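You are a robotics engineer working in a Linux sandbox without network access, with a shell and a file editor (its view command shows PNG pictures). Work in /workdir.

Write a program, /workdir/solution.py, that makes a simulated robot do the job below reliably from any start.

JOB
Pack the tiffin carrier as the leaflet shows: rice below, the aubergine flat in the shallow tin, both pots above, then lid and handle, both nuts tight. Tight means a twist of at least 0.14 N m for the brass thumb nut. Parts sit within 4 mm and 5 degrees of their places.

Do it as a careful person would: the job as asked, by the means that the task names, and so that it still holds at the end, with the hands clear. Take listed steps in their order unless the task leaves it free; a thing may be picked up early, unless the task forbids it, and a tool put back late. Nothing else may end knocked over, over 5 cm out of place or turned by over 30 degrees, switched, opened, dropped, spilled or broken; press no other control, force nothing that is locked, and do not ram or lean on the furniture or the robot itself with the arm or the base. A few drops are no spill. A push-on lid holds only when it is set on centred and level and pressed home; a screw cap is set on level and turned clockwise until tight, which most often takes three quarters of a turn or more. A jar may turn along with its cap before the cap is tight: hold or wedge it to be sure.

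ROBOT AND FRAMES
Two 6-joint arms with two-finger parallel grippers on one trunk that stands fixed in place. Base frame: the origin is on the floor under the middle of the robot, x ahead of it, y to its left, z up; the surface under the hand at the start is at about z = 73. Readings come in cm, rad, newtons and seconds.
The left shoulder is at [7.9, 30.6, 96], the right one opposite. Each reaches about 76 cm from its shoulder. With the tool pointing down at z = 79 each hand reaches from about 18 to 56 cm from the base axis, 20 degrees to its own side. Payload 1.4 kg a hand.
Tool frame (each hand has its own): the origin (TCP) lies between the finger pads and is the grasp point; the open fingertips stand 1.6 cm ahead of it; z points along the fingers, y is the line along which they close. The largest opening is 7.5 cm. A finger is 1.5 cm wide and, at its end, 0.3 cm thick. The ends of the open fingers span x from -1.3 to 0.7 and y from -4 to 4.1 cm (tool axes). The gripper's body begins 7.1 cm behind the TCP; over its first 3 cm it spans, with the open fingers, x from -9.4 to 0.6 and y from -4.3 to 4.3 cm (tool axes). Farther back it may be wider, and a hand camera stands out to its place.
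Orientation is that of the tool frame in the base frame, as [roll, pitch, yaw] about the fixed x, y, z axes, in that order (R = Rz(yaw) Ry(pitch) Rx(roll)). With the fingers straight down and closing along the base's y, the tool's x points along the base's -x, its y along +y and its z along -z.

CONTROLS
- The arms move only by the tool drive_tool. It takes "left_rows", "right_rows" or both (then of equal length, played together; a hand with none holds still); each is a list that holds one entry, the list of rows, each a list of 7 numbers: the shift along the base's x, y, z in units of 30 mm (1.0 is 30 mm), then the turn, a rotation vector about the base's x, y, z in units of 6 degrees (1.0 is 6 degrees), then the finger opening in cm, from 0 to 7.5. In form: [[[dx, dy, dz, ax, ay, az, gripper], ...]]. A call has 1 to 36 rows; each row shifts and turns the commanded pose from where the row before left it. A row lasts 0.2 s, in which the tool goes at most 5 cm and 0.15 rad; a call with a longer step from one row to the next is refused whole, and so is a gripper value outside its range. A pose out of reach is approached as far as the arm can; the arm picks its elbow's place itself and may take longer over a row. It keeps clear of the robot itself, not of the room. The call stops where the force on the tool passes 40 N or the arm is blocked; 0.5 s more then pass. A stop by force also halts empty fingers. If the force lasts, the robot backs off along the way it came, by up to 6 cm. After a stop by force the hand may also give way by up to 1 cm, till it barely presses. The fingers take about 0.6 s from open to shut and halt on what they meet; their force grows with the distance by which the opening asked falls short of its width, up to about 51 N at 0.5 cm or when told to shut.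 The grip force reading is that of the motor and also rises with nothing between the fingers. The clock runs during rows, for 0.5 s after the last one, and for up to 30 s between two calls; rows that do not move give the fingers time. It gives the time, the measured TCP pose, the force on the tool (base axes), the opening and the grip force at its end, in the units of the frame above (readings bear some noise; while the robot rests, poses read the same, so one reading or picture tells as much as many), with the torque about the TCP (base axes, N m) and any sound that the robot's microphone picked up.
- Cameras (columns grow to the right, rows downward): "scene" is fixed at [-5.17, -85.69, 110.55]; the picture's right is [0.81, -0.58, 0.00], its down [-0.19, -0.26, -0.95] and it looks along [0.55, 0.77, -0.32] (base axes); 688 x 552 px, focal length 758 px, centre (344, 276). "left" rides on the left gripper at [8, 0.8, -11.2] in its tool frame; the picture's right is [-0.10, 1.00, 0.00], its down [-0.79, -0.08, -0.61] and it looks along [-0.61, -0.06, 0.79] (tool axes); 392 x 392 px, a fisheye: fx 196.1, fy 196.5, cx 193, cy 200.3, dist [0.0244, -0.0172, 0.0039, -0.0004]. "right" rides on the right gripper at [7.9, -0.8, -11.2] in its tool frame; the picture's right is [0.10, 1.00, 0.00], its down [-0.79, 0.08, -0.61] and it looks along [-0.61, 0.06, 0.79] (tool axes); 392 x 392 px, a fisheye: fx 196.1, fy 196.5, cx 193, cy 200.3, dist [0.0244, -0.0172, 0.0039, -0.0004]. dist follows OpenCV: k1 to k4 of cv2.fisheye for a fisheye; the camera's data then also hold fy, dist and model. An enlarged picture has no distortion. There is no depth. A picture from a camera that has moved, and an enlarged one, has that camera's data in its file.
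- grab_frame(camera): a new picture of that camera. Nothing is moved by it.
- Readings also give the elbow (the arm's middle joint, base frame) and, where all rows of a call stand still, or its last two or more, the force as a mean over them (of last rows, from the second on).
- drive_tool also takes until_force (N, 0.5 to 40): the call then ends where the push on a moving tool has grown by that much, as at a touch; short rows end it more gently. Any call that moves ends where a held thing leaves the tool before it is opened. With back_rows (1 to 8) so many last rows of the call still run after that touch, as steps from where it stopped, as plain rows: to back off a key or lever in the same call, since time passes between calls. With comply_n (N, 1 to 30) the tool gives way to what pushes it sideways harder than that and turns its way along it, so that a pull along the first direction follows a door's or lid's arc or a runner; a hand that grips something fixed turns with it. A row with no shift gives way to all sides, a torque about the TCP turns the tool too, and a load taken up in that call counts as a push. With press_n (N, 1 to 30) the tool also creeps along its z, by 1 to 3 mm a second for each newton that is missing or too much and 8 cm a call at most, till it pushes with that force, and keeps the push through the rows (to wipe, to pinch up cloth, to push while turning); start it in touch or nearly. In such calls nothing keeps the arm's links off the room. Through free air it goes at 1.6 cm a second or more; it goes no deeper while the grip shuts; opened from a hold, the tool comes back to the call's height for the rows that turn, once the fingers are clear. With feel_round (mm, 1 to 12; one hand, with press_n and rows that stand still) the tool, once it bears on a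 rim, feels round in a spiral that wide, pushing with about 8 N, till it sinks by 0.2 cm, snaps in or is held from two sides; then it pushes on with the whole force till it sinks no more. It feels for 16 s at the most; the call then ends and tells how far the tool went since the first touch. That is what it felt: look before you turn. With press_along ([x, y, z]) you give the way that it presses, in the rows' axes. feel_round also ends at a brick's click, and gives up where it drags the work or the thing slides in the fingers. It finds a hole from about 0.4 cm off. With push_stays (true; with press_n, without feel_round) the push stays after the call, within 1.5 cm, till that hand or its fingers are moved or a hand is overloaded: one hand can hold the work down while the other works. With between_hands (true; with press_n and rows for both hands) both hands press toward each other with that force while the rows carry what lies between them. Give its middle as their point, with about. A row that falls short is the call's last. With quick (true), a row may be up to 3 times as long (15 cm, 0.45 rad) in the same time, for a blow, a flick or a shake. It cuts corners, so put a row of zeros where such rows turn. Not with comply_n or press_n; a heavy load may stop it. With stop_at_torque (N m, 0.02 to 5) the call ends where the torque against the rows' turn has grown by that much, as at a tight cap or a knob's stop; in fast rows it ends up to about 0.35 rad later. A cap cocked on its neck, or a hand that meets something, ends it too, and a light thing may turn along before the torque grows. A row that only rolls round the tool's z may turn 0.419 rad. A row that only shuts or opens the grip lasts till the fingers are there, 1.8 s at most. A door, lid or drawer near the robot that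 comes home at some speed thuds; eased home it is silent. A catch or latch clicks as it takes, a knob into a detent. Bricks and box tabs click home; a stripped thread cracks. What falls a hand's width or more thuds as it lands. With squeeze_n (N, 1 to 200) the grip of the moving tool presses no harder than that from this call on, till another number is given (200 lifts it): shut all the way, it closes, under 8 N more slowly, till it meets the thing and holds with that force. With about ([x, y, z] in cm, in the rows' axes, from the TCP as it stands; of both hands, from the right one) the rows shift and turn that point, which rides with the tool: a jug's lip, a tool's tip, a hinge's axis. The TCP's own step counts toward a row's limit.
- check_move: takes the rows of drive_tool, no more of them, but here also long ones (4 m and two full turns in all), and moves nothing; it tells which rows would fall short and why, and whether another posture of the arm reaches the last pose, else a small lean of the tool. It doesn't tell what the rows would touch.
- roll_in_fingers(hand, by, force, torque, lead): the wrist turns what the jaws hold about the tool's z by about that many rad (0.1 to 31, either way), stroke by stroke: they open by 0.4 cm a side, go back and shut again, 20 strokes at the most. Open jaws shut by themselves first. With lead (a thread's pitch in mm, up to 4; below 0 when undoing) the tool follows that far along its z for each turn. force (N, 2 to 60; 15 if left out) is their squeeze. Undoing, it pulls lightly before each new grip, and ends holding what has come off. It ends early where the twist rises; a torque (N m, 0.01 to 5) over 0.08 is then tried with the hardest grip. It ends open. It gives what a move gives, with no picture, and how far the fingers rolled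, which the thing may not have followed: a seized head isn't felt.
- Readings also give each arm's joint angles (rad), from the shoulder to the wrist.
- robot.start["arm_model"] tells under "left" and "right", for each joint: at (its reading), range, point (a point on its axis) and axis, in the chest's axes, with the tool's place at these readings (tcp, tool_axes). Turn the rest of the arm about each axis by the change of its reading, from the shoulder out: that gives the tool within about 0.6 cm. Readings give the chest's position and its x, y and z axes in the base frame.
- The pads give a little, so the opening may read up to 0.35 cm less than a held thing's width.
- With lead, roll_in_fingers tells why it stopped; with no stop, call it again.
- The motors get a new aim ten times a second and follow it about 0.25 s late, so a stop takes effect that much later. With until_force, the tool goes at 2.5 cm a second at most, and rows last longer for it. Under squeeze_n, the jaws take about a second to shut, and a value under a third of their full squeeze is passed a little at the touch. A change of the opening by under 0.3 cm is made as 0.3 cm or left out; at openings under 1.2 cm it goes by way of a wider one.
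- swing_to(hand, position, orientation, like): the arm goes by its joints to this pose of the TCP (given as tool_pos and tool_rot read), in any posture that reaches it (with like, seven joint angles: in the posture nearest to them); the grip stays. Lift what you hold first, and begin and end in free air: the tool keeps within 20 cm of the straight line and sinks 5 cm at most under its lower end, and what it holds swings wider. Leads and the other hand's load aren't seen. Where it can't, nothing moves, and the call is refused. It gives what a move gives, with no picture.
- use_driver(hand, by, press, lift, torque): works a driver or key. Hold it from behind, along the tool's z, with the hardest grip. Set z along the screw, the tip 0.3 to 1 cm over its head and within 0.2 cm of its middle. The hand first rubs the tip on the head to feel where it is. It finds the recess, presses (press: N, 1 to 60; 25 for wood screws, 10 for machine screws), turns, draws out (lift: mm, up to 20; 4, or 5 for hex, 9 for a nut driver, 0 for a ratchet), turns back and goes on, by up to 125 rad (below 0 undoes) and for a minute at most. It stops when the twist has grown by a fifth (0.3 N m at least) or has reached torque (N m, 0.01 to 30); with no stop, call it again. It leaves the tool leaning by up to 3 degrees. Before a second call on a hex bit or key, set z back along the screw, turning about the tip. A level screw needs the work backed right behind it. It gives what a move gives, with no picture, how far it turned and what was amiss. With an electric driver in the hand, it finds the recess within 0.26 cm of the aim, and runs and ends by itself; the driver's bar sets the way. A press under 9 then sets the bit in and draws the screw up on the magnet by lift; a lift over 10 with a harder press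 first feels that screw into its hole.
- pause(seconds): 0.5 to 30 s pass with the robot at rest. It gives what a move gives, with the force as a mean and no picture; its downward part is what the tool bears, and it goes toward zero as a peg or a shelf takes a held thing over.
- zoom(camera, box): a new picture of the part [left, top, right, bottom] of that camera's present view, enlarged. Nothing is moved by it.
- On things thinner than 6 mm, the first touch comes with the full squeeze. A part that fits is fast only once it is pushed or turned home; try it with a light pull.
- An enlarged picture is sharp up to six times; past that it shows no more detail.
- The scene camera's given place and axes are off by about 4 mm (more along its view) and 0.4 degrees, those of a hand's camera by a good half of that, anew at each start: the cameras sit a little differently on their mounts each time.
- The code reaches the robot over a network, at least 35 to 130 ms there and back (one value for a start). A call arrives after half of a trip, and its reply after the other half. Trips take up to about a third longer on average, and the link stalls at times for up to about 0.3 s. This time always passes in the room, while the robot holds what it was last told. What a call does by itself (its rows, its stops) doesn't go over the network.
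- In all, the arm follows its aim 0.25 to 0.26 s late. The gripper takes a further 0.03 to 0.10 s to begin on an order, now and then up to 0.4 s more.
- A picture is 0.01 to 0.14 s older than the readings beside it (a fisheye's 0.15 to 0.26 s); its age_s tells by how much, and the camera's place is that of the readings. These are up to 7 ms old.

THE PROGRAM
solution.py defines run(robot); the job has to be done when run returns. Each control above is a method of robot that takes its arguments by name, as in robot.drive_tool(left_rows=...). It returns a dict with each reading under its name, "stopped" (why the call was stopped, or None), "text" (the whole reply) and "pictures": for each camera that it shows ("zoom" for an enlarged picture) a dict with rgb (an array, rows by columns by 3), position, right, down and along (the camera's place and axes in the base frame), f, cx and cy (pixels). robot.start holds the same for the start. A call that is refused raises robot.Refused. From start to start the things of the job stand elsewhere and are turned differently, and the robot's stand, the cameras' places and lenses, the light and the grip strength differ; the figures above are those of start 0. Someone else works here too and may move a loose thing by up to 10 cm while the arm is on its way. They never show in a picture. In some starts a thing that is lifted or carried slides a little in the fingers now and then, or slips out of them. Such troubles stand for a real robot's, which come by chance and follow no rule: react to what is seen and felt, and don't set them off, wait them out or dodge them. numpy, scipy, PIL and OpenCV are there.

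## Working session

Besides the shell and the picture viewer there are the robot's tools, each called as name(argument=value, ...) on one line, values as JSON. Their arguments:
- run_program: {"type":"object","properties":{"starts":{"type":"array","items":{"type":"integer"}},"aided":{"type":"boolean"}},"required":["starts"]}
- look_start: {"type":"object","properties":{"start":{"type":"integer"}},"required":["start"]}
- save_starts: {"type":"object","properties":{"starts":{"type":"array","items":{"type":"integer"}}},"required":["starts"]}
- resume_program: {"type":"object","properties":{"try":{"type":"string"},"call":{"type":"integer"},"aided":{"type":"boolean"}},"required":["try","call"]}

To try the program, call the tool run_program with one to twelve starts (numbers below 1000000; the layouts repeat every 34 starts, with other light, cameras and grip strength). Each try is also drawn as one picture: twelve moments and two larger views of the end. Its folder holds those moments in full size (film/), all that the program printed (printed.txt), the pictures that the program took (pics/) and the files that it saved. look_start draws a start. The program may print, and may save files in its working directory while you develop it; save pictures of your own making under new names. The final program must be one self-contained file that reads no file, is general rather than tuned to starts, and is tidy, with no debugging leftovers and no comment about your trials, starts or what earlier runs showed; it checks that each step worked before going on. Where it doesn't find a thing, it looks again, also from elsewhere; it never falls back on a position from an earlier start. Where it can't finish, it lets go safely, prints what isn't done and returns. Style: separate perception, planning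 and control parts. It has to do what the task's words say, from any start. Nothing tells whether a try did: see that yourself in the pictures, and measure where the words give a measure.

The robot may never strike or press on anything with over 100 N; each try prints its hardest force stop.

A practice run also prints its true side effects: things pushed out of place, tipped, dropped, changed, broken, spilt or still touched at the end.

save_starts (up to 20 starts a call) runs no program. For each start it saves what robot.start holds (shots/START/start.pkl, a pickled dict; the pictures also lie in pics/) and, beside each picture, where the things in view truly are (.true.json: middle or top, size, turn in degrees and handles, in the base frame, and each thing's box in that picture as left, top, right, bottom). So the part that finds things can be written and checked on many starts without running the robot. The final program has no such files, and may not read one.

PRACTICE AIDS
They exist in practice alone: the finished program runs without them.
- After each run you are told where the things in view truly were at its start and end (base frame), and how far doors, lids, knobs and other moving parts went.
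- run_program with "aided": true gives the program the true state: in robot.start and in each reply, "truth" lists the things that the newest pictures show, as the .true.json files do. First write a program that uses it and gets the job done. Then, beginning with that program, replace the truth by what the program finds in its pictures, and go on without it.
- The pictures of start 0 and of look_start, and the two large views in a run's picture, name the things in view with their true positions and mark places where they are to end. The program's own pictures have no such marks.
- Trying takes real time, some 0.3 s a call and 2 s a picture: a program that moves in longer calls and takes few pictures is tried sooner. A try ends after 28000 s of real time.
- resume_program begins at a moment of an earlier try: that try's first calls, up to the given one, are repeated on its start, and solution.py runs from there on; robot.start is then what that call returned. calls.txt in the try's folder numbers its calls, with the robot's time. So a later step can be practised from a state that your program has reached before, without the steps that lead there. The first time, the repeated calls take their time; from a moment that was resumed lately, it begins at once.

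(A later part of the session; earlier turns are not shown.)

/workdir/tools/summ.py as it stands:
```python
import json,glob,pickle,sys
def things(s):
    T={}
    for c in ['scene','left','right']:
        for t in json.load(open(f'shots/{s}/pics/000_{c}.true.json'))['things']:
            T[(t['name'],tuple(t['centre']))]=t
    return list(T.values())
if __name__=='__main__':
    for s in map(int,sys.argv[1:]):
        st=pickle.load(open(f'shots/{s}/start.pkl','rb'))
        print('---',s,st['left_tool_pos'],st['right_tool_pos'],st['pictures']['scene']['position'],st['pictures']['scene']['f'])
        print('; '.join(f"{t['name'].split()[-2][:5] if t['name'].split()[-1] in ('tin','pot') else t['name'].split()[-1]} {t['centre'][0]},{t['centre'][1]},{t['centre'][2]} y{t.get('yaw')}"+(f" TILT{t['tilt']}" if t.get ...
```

```bash
cd /workdir && python3 tools/summ.py $(seq 20 33) | sed 's/; board[^;]*//; s/; towel[^;]*//; s/; cloth[^;]*//'; python3 - <<'E'
import cv2,numpy as np
ims=[cv2.resize(cv2.imread(f'shots/{s}/pics/000_scene.png'),(344,276),interpolation=cv2.INTER_AREA) for s in range(34)]
for i,im in enumerate(ims): cv2.putText(im,str(i),(5,20),0,0.7,(0,255,255),2)
ims+= [np.zeros_like(ims[0])]*2
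cv2.imwrite('pics/all_scene.jpg',np.vstack([np.hstack(ims[i*6:i*6+6]) for i in range(6)]))
E
```

```text
--- 20 [28.33, 42.26, 96.11] [32.04, -23.09, 99.47] [-46.9  -98.71 128.97] 758.3
nut 42.5,-42.3,73.9 y1.0 TILT12; nut 25.8,-31.5,75.0 y33.0; chutn 45.7,-35.9,75.9 y157.0; dal 53.8,-44.8,74.7 y44.0; deep 51.8,-22.0,76.6 y-90.0; round 24.8,38.9,74.5 y-168.0 TILT17; round 36.6,37.2,75.1 y132.0 TILT34; round 48.9,31.8,75.6 y175.0; bar 30.8,-2.0,76.7 y-90.0; platter 37.8,32.2,74.5 y-90.0; rice 51.8,18.5,76.6 y-90.0; shall 34.8,16.5,75.7 y-90.0; frame 46.3,-2.0,82.8 y-90.0; lid 34.3,-19.5,75.5 y-90.0
--- 21 [26.9, 4.77, 98.78] [29.31, -26.48, 102.72] [ -9.44 105.2  135.48] 758.3
nut 38.7,-48.0,73.8 y-76.0; nut 36.2,-41.7,75.0 y-25.0; chutn 53.5,-44.8,75.9 y35.0; dal 63.8,-44.7,75.9 y36.0; deep 56.8,-27.6,76.6 y-90.0; round 28.9,30.6,75.3 y112.0 TILT9; round 42.7,33.2,74.5 y-74.0 TILT17; round 50.7,26.6,75.6 y110.0; bar 32.3,-8.2,76.7 y-54.0; platter 42.6,26.5,74.5 y-90.0; rice 56.7,12.9,76.6 y-90.0; shall 39.7,10.8,75.7 y-90.0; frame 51.2,-7.6,82.8 y-90.0; lid 39.3,-25.2,75.5 y-90.0
--- 22 [27.24, 3.17, 96.47] [28.07, -27.87, 102.3] [  1.87  -1.05 148.68] 263.5
nut 31.0,-41.0,75.0 y-65.0; nut 19.8,-36.3,75.0 y119.0; chutn 39.0,-44.2,75.9 y-76.0; dal 50.9,-40.4,75.9 y175.0; deep 46.8,-27.0,76.6 y-90.0; round 19.1,8.0,75.0 y-112.0; round 18.7,17.7,75.0 y-64.0; round 40.9,27.2,75.6 y110.0; bar 24.5,-5.6,76.7 y19.0; platter 32.8,27.2,74.5 y-90.0; rice 46.8,13.5,76.6 y-90.0; shall 29.8,11.5,75.7 y-90.0; frame 47.4,-6.3,82.8 y-80.0; leaflet 67.5,-12.4,86.3 y-89.0; lid 31.4,-26.4,75.5 y-105.0
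--- 23 [30.0, 15.07, 101.02] [30.12, -14.48, 99.53] [  5.13  89.13 127.38] 685.2
nut 30.4,-20.8,75.0 y37.0; nut 26.6,-28.1,75.0 y143.0; chutn 41.9,-31.2,75.9 y146.0; dal 52.1,-35.8,74.7 y-110.0; deep 51.3,-13.6,76.6 y-90.0; round 26.1,40.2,75.6 y-44.0; round 36.8,45.9,74.9 y-141.0 TILT28; round 45.2,40.6,75.6 y110.0; bar 22.8,4.2,76.7 y-88.0; platter 37.2,40.6,74.5 y-90.0; rice 51.2,26.9,76.6 y-90.0; shall 30.8,25.9,75.7 y154.0; frame 45.8,6.4,82.8 y-90.0; lid 33.8,-11.1,75.5 y-90.0
--- 24 [31.69, 10.47, 96.46] [30.56, -13.51, 96.45] [  7.3   86.28 108.95] 688.3
nut 46.3,-32.6,75.0 y-81.0; nut 42.7,-22.0,75.0 y112.0; chutn 36.0,-34.2,75.5 y132.0 TILT22; dal 58.8,-31.7,75.9 y155.0; deep 57.1,-14.0,76.6 y-90.0; round 30.5,41.1,75.5 y133.0 TILT11; round 42.8,42.2,75.6 y94.0; round 55.1,39.8,75.6 y-70.0 TILT13; bar 42.1,4.6,76.7 y-114.0; platter 43.0,40.2,74.5 y-90.0; rice 57.0,26.5,76.6 y-90.0; shall 34.7,25.9,75.7 y-81.0; frame 57.9,6.4,82.8 y-89.0; lid 39.6,-11.5,75.5 y-90.0
--- 25 [26.88, 5.0, 96.4] [32.18, -22.99, 96.33] [ 34.    82.12 125.22] 632.6
nut 43.7,-43.9,75.0 y-11.0; nut 24.6,-27.9,75.0 y-151.0; chutn 28.8,-44.1,75.9 y107.0; dal 57.3,-41.3,75.9 y-40.0; deep 51.8,-27.0,76.6 y-90.0; round 26.2,30.3,75.6 y-138.0; round 36.3,34.2,74.5 y-157.0 TILT16; round 51.6,26.5,75.4 y4.0 TILT8; bar 30.8,-7.0,76.7 y-90.0; platter 37.8,27.2,74.5 y-90.0; rice 51.8,13.5,76.6 y-90.0; shall 34.8,11.5,75.7 y-90.0; frame 46.3,-7.0,82.8 y-90.0; lid 34.3,-24.5,75.5 y-90.0
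--- 26 [27.25, 3.56, 99.19] [30.53, -25.09, 103.14] [ 22.77  86.44 114.39] 720.4
nut 39.7,-44.8,75.0 y-79.0; nut 26.8,-38.5,75.0 y-107.0; chutn 29.4,-46.6,75.6 y-147.0 TILT23; dal 58.7,-45.1,75.9 y-159.0; deep 51.6,-26.6,76.6 y-90.0; round 35.6,25.8,75.6 y25.0; round 38.7,33.9,74.7 y4.0 TILT22; round 46.1,27.6,75.6 y110.0; bar 25.1,11.6,76.7 y-94.0; platter 38.1,27.7,74.5 y-90.0; rice 51.9,13.9,76.6 y-90.0; shall 34.9,12.0,75.7 y-90.0; frame 46.3,-6.6,82.8 y-90.0; lid 27.9,-22.9,75.5 y131.0
--- 27 [34.11, 20.13, 96.36] [30.98, -12.6, 96.43] [ 14.38  93.37 108.68] 730.8
nut 39.9,-27.7,75.0 y48.0; nut 29.7,-13.5,75.0 y148.0; chutn 46.1,-30.0,75.9 y86.0; dal 56.2,-35.2,74.7 y-14.0; deep 56.8,-12.0,76.6 y-90.0; round 42.2,45.5,75.6 y-30.0; round 29.2,18.3,75.0 y-178.0; round 56.7,42.1,75.4 y-49.0 TILT8; bar 35.8,8.0,76.7 y-90.0; platter 42.8,42.2,74.5 y-90.0; rice 56.8,28.5,76.6 y-90.0; shall 39.8,26.5,75.7 y-90.0; frame 51.3,8.0,82.8 y-90.0; lid 39.3,-9.5,75.5 y-90.0
--- 28 [30.33, 13.98, 96.36] [30.51, -13.52, 96.37] [ 22.67  97.95 115.65] 670.5
nut 19.2,-12.6,75.0 y-167.0; nut 24.4,-27.0,75.0 y94.0; chutn 34.4,-27.3,75.9 y129.0; dal 52.4,-31.8,75.4 y153.0 TILT18; deep 46.6,-11.2,76.6 y-89.0; round 20.7,45.6,75.6 y47.0; round 32.0,42.8,75.6 y11.0; round 45.2,41.8,75.4 y-82.0 TILT9; bar 19.4,13.5,76.7 y98.0; platter 32.0,42.8,74.5 y-89.0; rice 46.1,29.3,76.6 y-89.0; shall 29.2,27.1,75.7 y-89.0; frame 40.9,8.7,82.8 y-89.0; leaflet 71.3,4.1,86.3 y-96.0; lid 30.3,-9.4,75.5 y-164.0
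--- 29 [31.51, 11.63, 96.37] [30.44, -13.72, 98.82] [ 22.46  85.86 114.85] 716.6
nut 29.5,-35.4,75.0 y-64.0; nut 24.6,-16.7,75.0 y15.0; chutn 32.8,-42.8,75.4 y-54.0 TILT18; dal 52.4,-42.1,75.6 y76.0 TILT23; deep 51.8,-22.0,76.6 y-90.0; round 35.6,37.3,75.0 y17.0 TILT29; round 23.9,20.5,75.0 y12.0; round 56.9,31.6,75.0 y-130.0; bar 28.7,-0.9,76.7 y-134.0; platter 37.8,32.2,74.5 y-90.0; rice 51.8,18.5,76.6 y-90.0; shall 34.8,16.5,75.7 y-90.0; frame 46.3,-2.0,82.8 y-90.0; lid 34.3,-19.5,75.5 y-90.0
--- 30 [30.7, 13.17, 96.39] [29.41, -15.81, 99.27] [ -2.07  86.41 107.84] 657.4
nut 27.8,-26.1,75.0 y108.0; nut 24.8,-31.5,75.0 y55.0; chutn 38.6,-27.8,75.9 y0.0; dal 45.3,-35.6,74.7 y-96.0; deep 52.1,-22.3,76.6 y2.0; round 18.2,37.1,75.3 y-38.0 TILT9; round 18.6,28.5,75.0 y-116.0; round 48.6,41.4,75.0 y-102.0; bar 25.6,6.1,76.7 y-89.0; platter 32.2,40.4,74.5 y-89.0; rice 46.4,26.9,76.6 y-89.0; shall 29.4,24.7,75.7 y-89.0; frame 41.1,6.3,82.8 y-89.0; leaflet 70.7,12.6,86.3 y-94.0; lid 29.3,-11.3,75.5 y-89.0
--- 31 [30.12, 14.9, 96.4] [32.21, -9.38, 96.37] [ 18.84  94.73 127.32] 635.5
nut 39.5,-15.6,75.0 y-90.0; nut 30.9,-19.7,75.0 y40.0; chutn 42.3,-25.5,75.9 y108.0; dal 60.3,-23.7,75.9 y153.0; deep 56.6,-7.3,76.6 y-90.0; round 33.8,49.8,75.6 y-13.0; round 28.8,21.9,75.0 y-71.0; round 51.1,47.0,75.6 y110.0; bar 35.8,12.9,76.7 y-90.0; platter 43.1,47.0,74.5 y-90.0; rice 56.9,33.2,76.6 y-90.0; shall 39.9,31.4,75.7 y-90.0; frame 51.3,12.8,82.8 y-90.0; lid 39.1,-4.6,75.5 y-90.0
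--- 32 [35.48, 17.77, 96.38] [29.68, -15.32, 102.91] [ 18.3   92.14 107.94] 758.3
nut 33.7,-26.2,75.0 y-151.0; nut 29.2,-15.1,75.0 y93.0; chutn 47.1,-33.8,75.9 y-11.0; dal 57.7,-39.0,74.7 y155.0; deep 56.8,-17.0,76.6 y-90.0; round 28.4,40.6,75.0 y16.0; round 41.3,42.2,75.1 y-152.0 TILT35; round 58.7,37.2,75.0 y86.0; bar 35.8,3.0,76.7 y-90.0; platter 42.8,37.2,74.5 y-90.0; rice 56.8,23.5,76.6 y-90.0; shall 35.0,23.1,75.7 y-167.0; frame 51.3,3.0,82.8 y-90.0; lid 39.3,-14.5,75.5 y-90.0
--- 33 [30.19, 14.78, 96.33] [29.3, -16.04, 101.95] [-12.62  88.15 107.12] 632.6
nut 25.3,-25.3,75.0 y-172.0; nut 47.3,-30.5,75.0 y100.0; chutn 36.9,-29.2,75.9 y-27.0; dal 55.3,-33.7,75.6 y165.0 TILT24; deep 51.0,-13.5,76.6 y-91.0; round 24.5,44.7,75.4 y180.0 TILT9; round 38.4,46.2,74.9 y-15.0 TILT28; round 56.9,40.1,75.0 y-116.0; bar 25.5,5.4,76.7 y-71.0; platter 38.0,40.9,74.5 y-91.0; rice 51.7,27.0,76.6 y-91.0; shall 32.1,26.7,75.7 y-24.0; frame 45.9,6.6,82.8 y-91.0; lid 28.8,-11.6,75.5 y88.0
```

View /workdir/pics/all_scene.jpg

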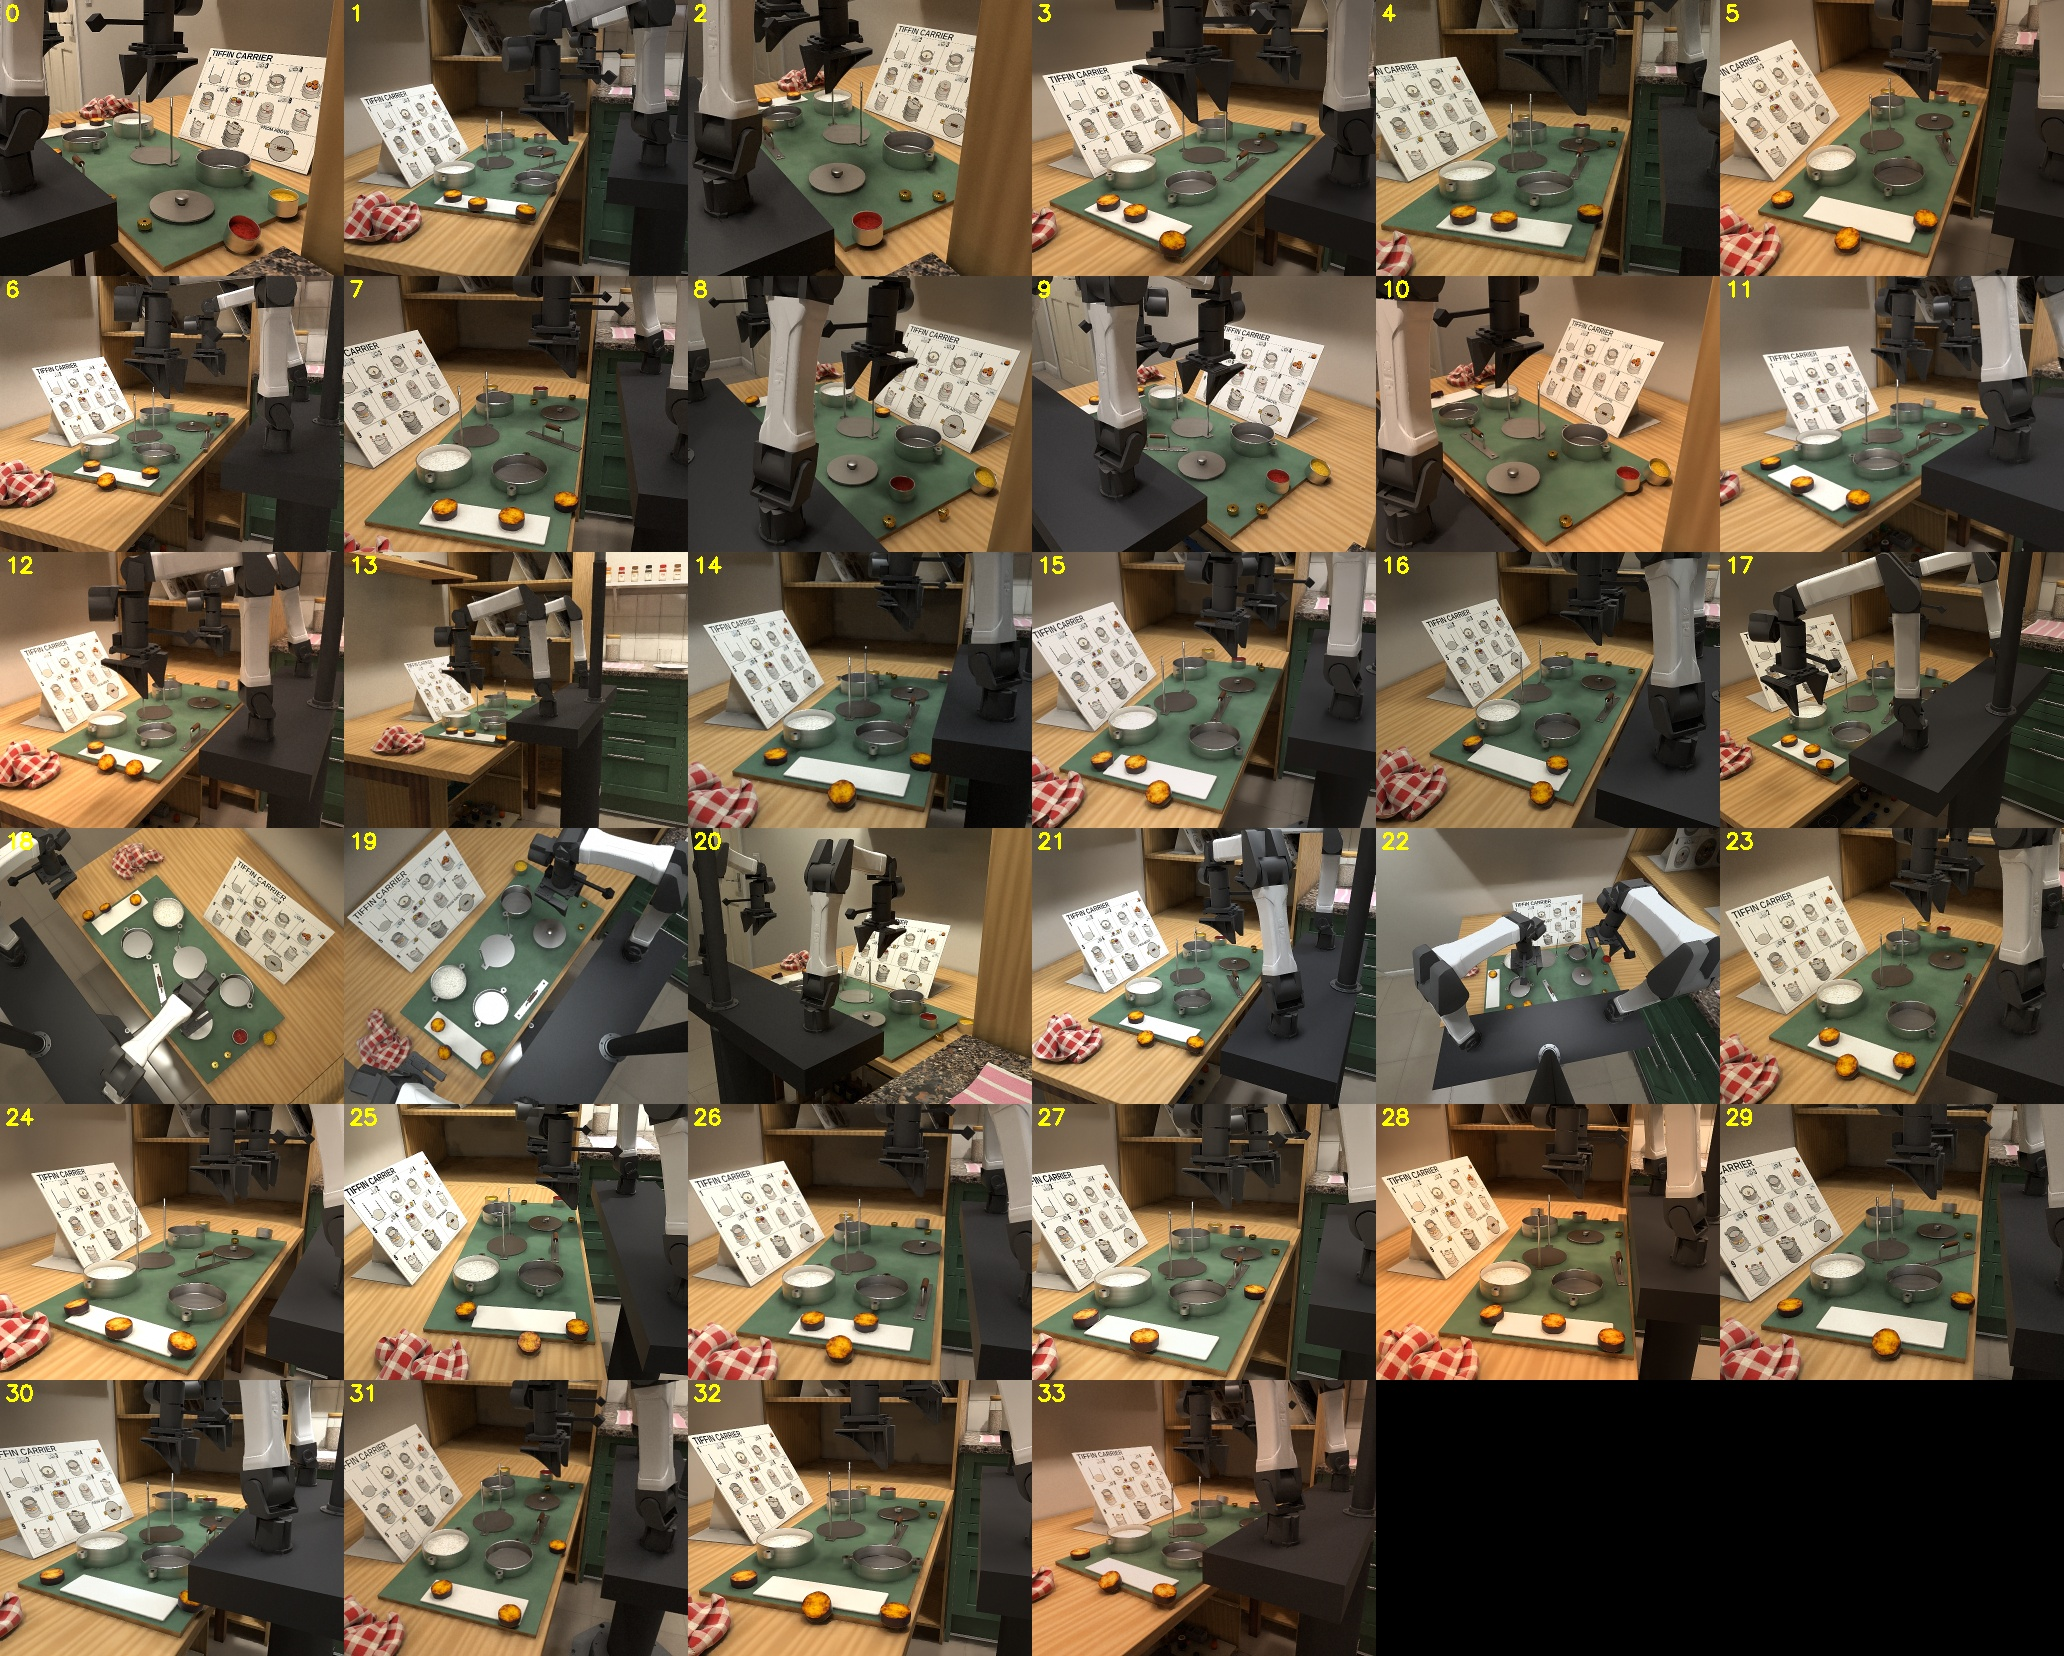

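```bash
cd /workdir && cat > solution.py <<'E'
import numpy as np, cv2, time, os
def run(robot):
    print(os.getcwd(), [a for a in dir(robot) if not a.startswith('_')])
    print(robot.start.get('truth'))
    for box in [[400,100,540,200],[520,110,660,210],[380,170,520,260],[510,180,650,270],[370,220,510,320],[490,240,640,345],[385,290,510,385],[250,170,370,340],[325,185,360,225],[270,428,310,468],[295,370,435,455],[130,300,185,360],[440,425,530,515]]:
        r=robot.zoom(camera='scene',box=box)
    print(r['text']); print({k:(v if k!='rgb' else v.shape) for k,v in r['pictures']['zoom'].items()}, list(r.keys()))
    for box in [[230,50,336,156],[100,100,180,180],[135,180,215,260],[185,65,217,97],[0,0,392,392],[96,96,296,296]]:
        r=robot.zoom(camera='right',box=box)
        print(r['text']); print({k:(v if k!='rgb' else v.shape) for k,v in r['pictures']['zoom'].items()})
    r=robot.grab_frame(camera='right'); print(r['text'], list(r.keys()))
    r=robot.pause(seconds=0.5); print(r['text'], list(r.keys()))
    r=robot.drive_tool(right_rows=[[[0,0,1,0,0,0,7.5]]]); print(r['text'], list(r.keys()), list(r['pictures']))
E
```

```text
(no output)
```

run_program(starts=[0], aided=true)

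```text
start 0: the program ran to its end; ended at 5 s after 22 calls; force stops 0; side effects: none; picture: runs/003_start0/film.png
truly, at the start (base frame, cm): tiffin frame middle [46.3, -7.0, 82.8], turned -90.0 degrees; rice tin middle [51.8, 13.5, 76.6], turned -90.0 degrees; shallow tin middle [34.8, 11.5, 75.7], turned -90.0 degrees; deep tin middle [51.8, -27.0, 76.6], turned -90.0 degrees; golden aubergine round middle [37.3, 30.4, 75.6], turned 106.0 degrees; golden aubergine round middle [23.9, 7.7, 75.0], turned -149.0 degrees; golden aubergine round middle [45.9, 27.2, 75.6], turned 110.0 degrees; dal pot middle [50.5, -45.2, 75.9], turned -111.0 degrees; chutney pot middle [36.7, -47.8, 75.4], turned -48.0 degrees; tiffin lid middle [35.2, -33.3, 75.5], turned 0.0 degrees; handle bar middle [24.6, -8.5, 76.7], turned 87.0 degrees; brass thumb nut middle [24.7, -23.7, 75.0], turned 75.0 degrees; brass thumb nut middle [25.4, -35.5, 75.0], turned 18.0 degrees; long platter middle [37.8, 27.2, 74.5], turned -90.0 degrees; green styling board middle [41.3, -7.0, 73.6], turned -90.0 degrees; red towel middle [57.1, 42.8, 75.5], its own corners [[66.4, 35.6, 73.1], [55.7, 44.8, 73.1], [52.1, 36.2, 73.1], [65.2, 47.2, 73.1]], 21% lying open
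truly, at the end (base frame, cm): tiffin frame middle [46.3, -7.0, 82.8], turned -90.0 degrees; rice tin middle [51.8, 13.5, 76.6], turned -90.0 degrees; shallow tin middle [34.8, 11.5, 75.7], turned -90.0 degrees; deep tin middle [51.8, -27.0, 76.6], turned -90.0 degrees; golden aubergine round middle [37.3, 30.4, 75.6], turned 106.0 degrees; golden aubergine round middle [23.9, 7.7, 75.0], turned -149.0 degrees; golden aubergine round middle [45.9, 27.2, 75.6], turned 110.0 degrees; dal pot middle [50.5, -45.2, 75.9], turned -111.0 degrees; chutney pot middle [36.7, -47.8, 75.4], turned -48.0 degrees; tiffin lid middle [35.2, -33.3, 75.5], turned 0.0 degrees; handle bar middle [24.6, -8.5, 76.7], turned 87.0 degrees; brass thumb nut middle [24.7, -23.7, 75.0], turned 75.0 degrees; brass thumb nut middle [25.4, -35.5, 75.0], turned 18.0 degrees; long platter middle [37.8, 27.2, 74.5], turned -90.0 degrees; green styling board middle [41.3, -7.0, 73.6], turned -90.0 degrees; red towel middle [57.1, 42.8, 75.5], its own corners [[66.4, 35.6, 73.1], [55.7, 44.8, 73.1], [52.1, 36.2, 73.1], [65.2, 47.2, 73.1]], 21% lying open
.197, 'rgb': (392, 392, 3)}
taken ['stopped', 'text', 'taken', 'truth', 'pictures']
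t: 4.1
left_tool_pos: [29.93, 39.07, 96.09]
left_tool_rot: [3.136, -0.012, -3.131]
left_contact_force: [0.5, 0.2, 0.6]
left_mean force: [0.25, 0.19, 0.04]
left_wrist_torque: [0.01, 0.01, 0.01]
left_grip_width: 7.5
left_grip_force: 0.0
left_joint angles: [-0.307, 0.108, 0.0, 1.789, 1.253, 1.58, -0.295]
left_elbow: [10.62, 31.49, 122.21]
right_tool_pos: [31.49, -23.89, 96.35]
right_tool_rot: [3.135, 0.005, -3.133]
right_contact_force: [-0.1, -0.9, 0.1]
right_mean force: [-0.27, -0.26, 0.06]
right_wrist_torque: [0.01, -0.02, 0.01]
right_grip_width: 7.5
right_grip_force: 0.0
right_joint angles: [0.199, 0.12, 0.0, 1.763, 1.251, 1.564, 0.19]
right_elbow: [11.1, -29.0, 122.21]
chest position: [-0.02, -0.01, 96.01]
chest axes: [[1.0, 0.0, 0.0], [0.0, 1.0, 0.0], [0.0, 0.0, 1.0]] ['stopped', 'text', 't', 'left_tool_pos', 'left_tool_rot', 'left_contact_force', 'left_mean force', 'left_wrist_torque', 'left_grip_width', 'left_grip_force', 'left_joint angles', 'left_elbow', 'right_tool_pos', 'right_tool_rot', 'right_contact_force', 'right_mean force', 'right_wrist_torque', 'right_grip_width', 'right_grip_force', 'right_joint angles', 'right_elbow', 'chest position', 'chest axes', 'truth', 'pictures']
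t: 5.0
left_tool_pos: [29.93, 39.06, 96.09]
left_tool_rot: [3.136, -0.012, -3.131]
left_contact_force: [0.8, -0.7, -0.4]
left_wrist_torque: [0.03, 0.01, 0.02]
left_grip_width: 7.5
left_grip_force: 0.0
left_joint angles: [-0.307, 0.108, 0.0, 1.789, 1.253, 1.58, -0.295]
left_elbow: [10.62, 31.49, 122.21]
right_tool_pos: [31.94, -23.82, 99.09]
right_tool_rot: [3.131, 0.023, -3.133]
right_contact_force: [0.3, -0.7, -0.9]
right_wrist_torque: [0.0, -0.05, 0.0]
right_grip_width: 7.5
right_grip_force: 0.0
right_joint angles: [0.199, 0.12, 0.0, 1.651, 1.346, 1.564, 0.19]
right_elbow: [11.1, -29.0, 122.21]
right joints allow a turn about the tool's z of: [1.92, -2.269]
chest position: [-0.02, -0.01, 96.01]
chest axes: [[1.0, 0.0, 0.0], [0.0, 1.0, 0.0], [0.0, 0.0, 1.0]] ['stopped', 'text', 't', 'left_tool_pos', 'left_tool_rot', 'left_contact_force', 'left_wrist_torque', 'left_grip_width', 'left_grip_force', 'left_joint angles', 'left_elbow', 'right_tool_pos', 'right_tool_rot', 'right_contact_force', 'right_wrist_torque', 'right_grip_width', 'right_grip_force', 'right_joint angles', 'right_elbow', "right joints allow a turn about the tool's z of", 'chest position', 'chest axes', 'truth', 'pictures'] []
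```

```bash
cd /workdir && ls -R runs/003_start0 | head -80; cut -c1-400 runs/003_start0/printed.txt | head -22; cat runs/003_start0/calls.txt | tail -5
```

```text
runs/003_start0:
calls.txt
film
film.png
pics
printed.txt
solution.py

runs/003_start0/film:
00_0s.png
01_0s.png
02_0s.png
03_5s.png
04_5s.png
05_5s.png
06_5s.png
07_5s.png
08_5s.png
09_5s.png
10_5s.png
11_5s.png

runs/003_start0/pics:
000_left.json
000_left.png
000_right.json
000_right.png
000_scene.json
000_scene.png
001_zoom.json
001_zoom.png
002_zoom.json
002_zoom.png
003_zoom.json
003_zoom.png
004_zoom.json
004_zoom.png
005_zoom.json
005_zoom.png
006_zoom.json
006_zoom.png
007_zoom.json
007_zoom.png
008_zoom.json
008_zoom.png
009_zoom.json
009_zoom.png
010_zoom.json
010_zoom.png
011_zoom.json
011_zoom.png
012_zoom.json
012_zoom.png
013_zoom.json
013_zoom.png
014_zoom.json
014_zoom.png
015_zoom.json
015_zoom.png
016_zoom.json
016_zoom.png
017_zoom.json
017_zoom.png
018_zoom.json
018_zoom.png
019_zoom.json
019_zoom.png
020_right.json
020_right.png
/workdir/runs/003_start0 ['Refused', 'start']
[{'name': 'tiffin frame', 'centre': [46.3, -7.0, 82.8], 'size': [17.2, 13.2, 17.2], 'yaw': -90.0, 'tilt': 0, 'foot_top_z': [74.2, 91.4]}, {'name': 'rice tin', 'centre': [51.8, 13.5, 76.6], 'size': [16.7, 12.5, 4.8], 'yaw': -90.0, 'tilt': 0, 'foot_top_z': [74.2, 79.0]}, {'name': 'shallow tin', 'centre': [34.8, 11.5, 75.7], 'size': [16.7, 12.5, 3.0], 'yaw': -90.0, 'tilt': 0, 'foot_top_z': [74.2, 77.
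6.13 times; it has an f, cx and cy of its own
{'position': array([ -5.17, -85.69, 110.55]), 'right': array([ 0.8111, -0.5849,  0.    ]), 'down': array([-0.1882, -0.261 , -0.9468]), 'along': array([ 0.5538,  0.7679, -0.3218]), 'f': 4650.9, 'cx': -520.8, 'cy': -913.9, 'age_s': 0.098, 'rgb': (552, 688, 3)} ['stopped', 'text', '6.13 times; it has an f, cx and cy of its own', 'truth', 'pictures']
1.96 times; it has an f, cx and cy of its own
{'position': array([ 23.47, -24.81, 107.48]), 'right': array([-0.1049,  0.9944,  0.0064]), 'down': array([0.7821, 0.0785, 0.6183]), 'along': array([ 0.6143,  0.0699, -0.7859]), 'f': 385.3, 'cx': -70.9, 'cy': 481.0, 'age_s': 0.19, 'rgb': (392, 392, 3)}
3.98 times; it has an f, cx and cy of its own
{'position': array([ 23.47, -24.81, 107.48]), 'right': array([-0.1049,  0.9944,  0.0064]), 'down': array([0.7821, 0.0785, 0.6183]), 'along': array([ 0.6143,  0.0699, -0.7859]), 'f': 780.7, 'cx': 441.6, 'cy': 472.9, 'age_s': 0.193, 'rgb': (392, 392, 3)}
4.66 times; it has an f, cx and cy of its own
{'position': array([ 23.47, -24.81, 107.48]), 'right': array([-0.1049,  0.9944,  0.0064]), 'down': array([0.7821, 0.0785, 0.6183]), 'along': array([ 0.6143,  0.0699, -0.7859]), 'f': 914.0, 'cx': 286.0, 'cy': 97.5, 'age_s': 0.2, 'rgb': (392, 392, 3)}
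7.46 times; it has an f, cx and cy of its own
{'position': array([ 23.47, -24.81, 107.48]), 'right': array([-0.1049,  0.9944,  0.0064]), 'down': array([0.7821, 0.0785, 0.6183]), 'along': array([ 0.6143,  0.0699, -0.7859]), 'f': 1462.4, 'cx': 125.0, 'cy': 1216.0, 'age_s': 0.173, 'rgb': (392, 392, 3)}
0.47 times; it has an f, cx and cy of its own
{'position': array([ 23.47, -24.81, 107.48]), 'right': array([-0.1049,  0.9944,  0.0064]), 'down': array([0.7821, 0.0785, 0.6183]), 'along': array([ 0.6143,  0.0699, -0.7859]), 'f': 91.4, 'cx': 195.8, 'cy': 195.8, 'age_s': 0.19, 'rgb': (392, 392, 3)}
1.61 times; it has an f, cx and cy of its own
{'position': array([ 23.47, -24.81, 107.48]), 'right': array([-0.1049,  0.9944,  0.0064]), 'down': array([0.7821, 0.0785, 0.6183]), 'along': array([ 0.6143,  0.0699, -0.7859]), 'f': 316.4, 'cx': 188.7, 'cy': 206.0, 'age_s': 0.197, 'rgb': (392, 392, 3)}
taken ['stopped', 'text', 'taken', 'truth', 'pictures']
t: 4.1
left_tool_pos: [29.93, 39.07, 96.09]
left_tool_rot: [3.136, -0.012, -3.131]
left_contact_force: [0.5, 0.2, 0.6]
left_mean force: [0.25, 0.19, 0.04]
18 2.7 s zoom
19 2.9 s zoom
20 3.0 s grab_frame
21 4.1 s pause
22 5.0 s drive_tool
```

View /workdir/runs/003_start0/film.png

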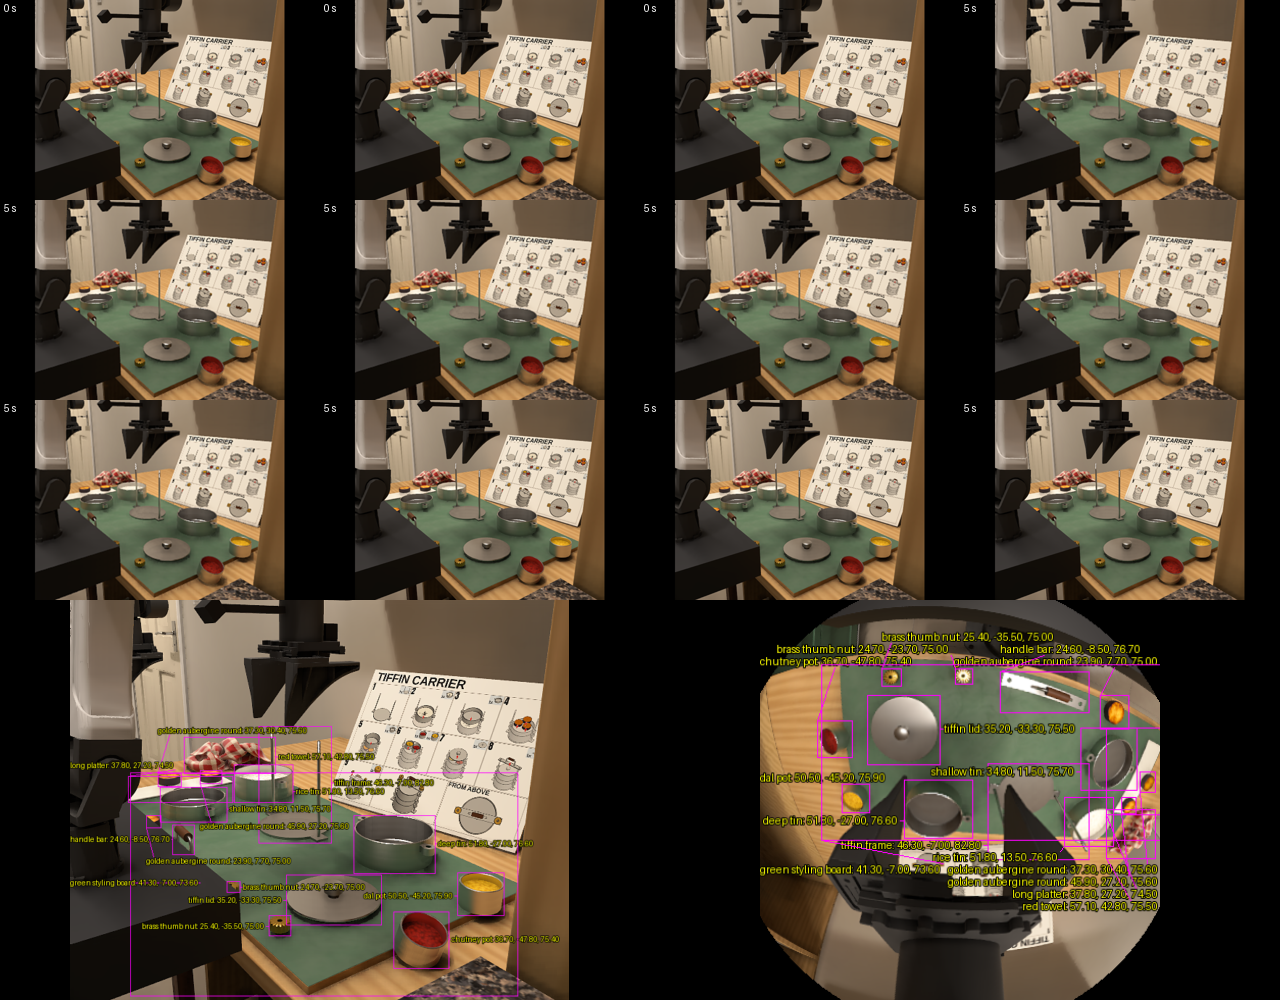

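```bash
cd /workdir && cat > tools/mont.py <<'E'
import cv2,numpy as np,sys,os
def mont(files,out,cols=3,w=None,label=True):
    ims=[cv2.imread(f) if isinstance(f,str) else f for f in files]
    if w: ims=[cv2.resize(i,(w,int(i.shape[0]*w/i.shape[1])),interpolation=cv2.INTER_AREA if w<i.shape[1] else cv2.INTER_CUBIC) for i in ims]
    H=max(i.shape[0] for i in ims);W=max(i.shape[1] for i in ims)
    ims=[cv2.copyMakeBorder(i,0,H-i.shape[0],0,W-i.shape[1],0) for i in ims]
    if label:
        for i,f in zip(ims,files):
            if isinstance(f,str): cv2.putText(i,os.path.basename(f)[:-4],(3,14),0,0.45,(0,255,255),1)
    while len(ims)%cols: ims.append(np.zeros_like(ims[0]))
    cv2.imwrite(out,np.vstack([np.hstack(ims[i:i+cols]) for i in range(0,len(ims),cols)]))
if __name__=='__main__':
    mont(sys.argv[4:],sys.argv[1],int(sys.argv[2]),int(sys.argv[3]) or None)
E
python3 tools/mont.py pics/m.jpg 2 0 runs/003_start0/pics/00[1-6]_zoom.png; python3 tools/mont.py pics/m2.jpg 3 560 runs/003_start0/pics/0{07,08,09,10,11,12,13,14,16}_zoom.png
```

```text
(no output)
```

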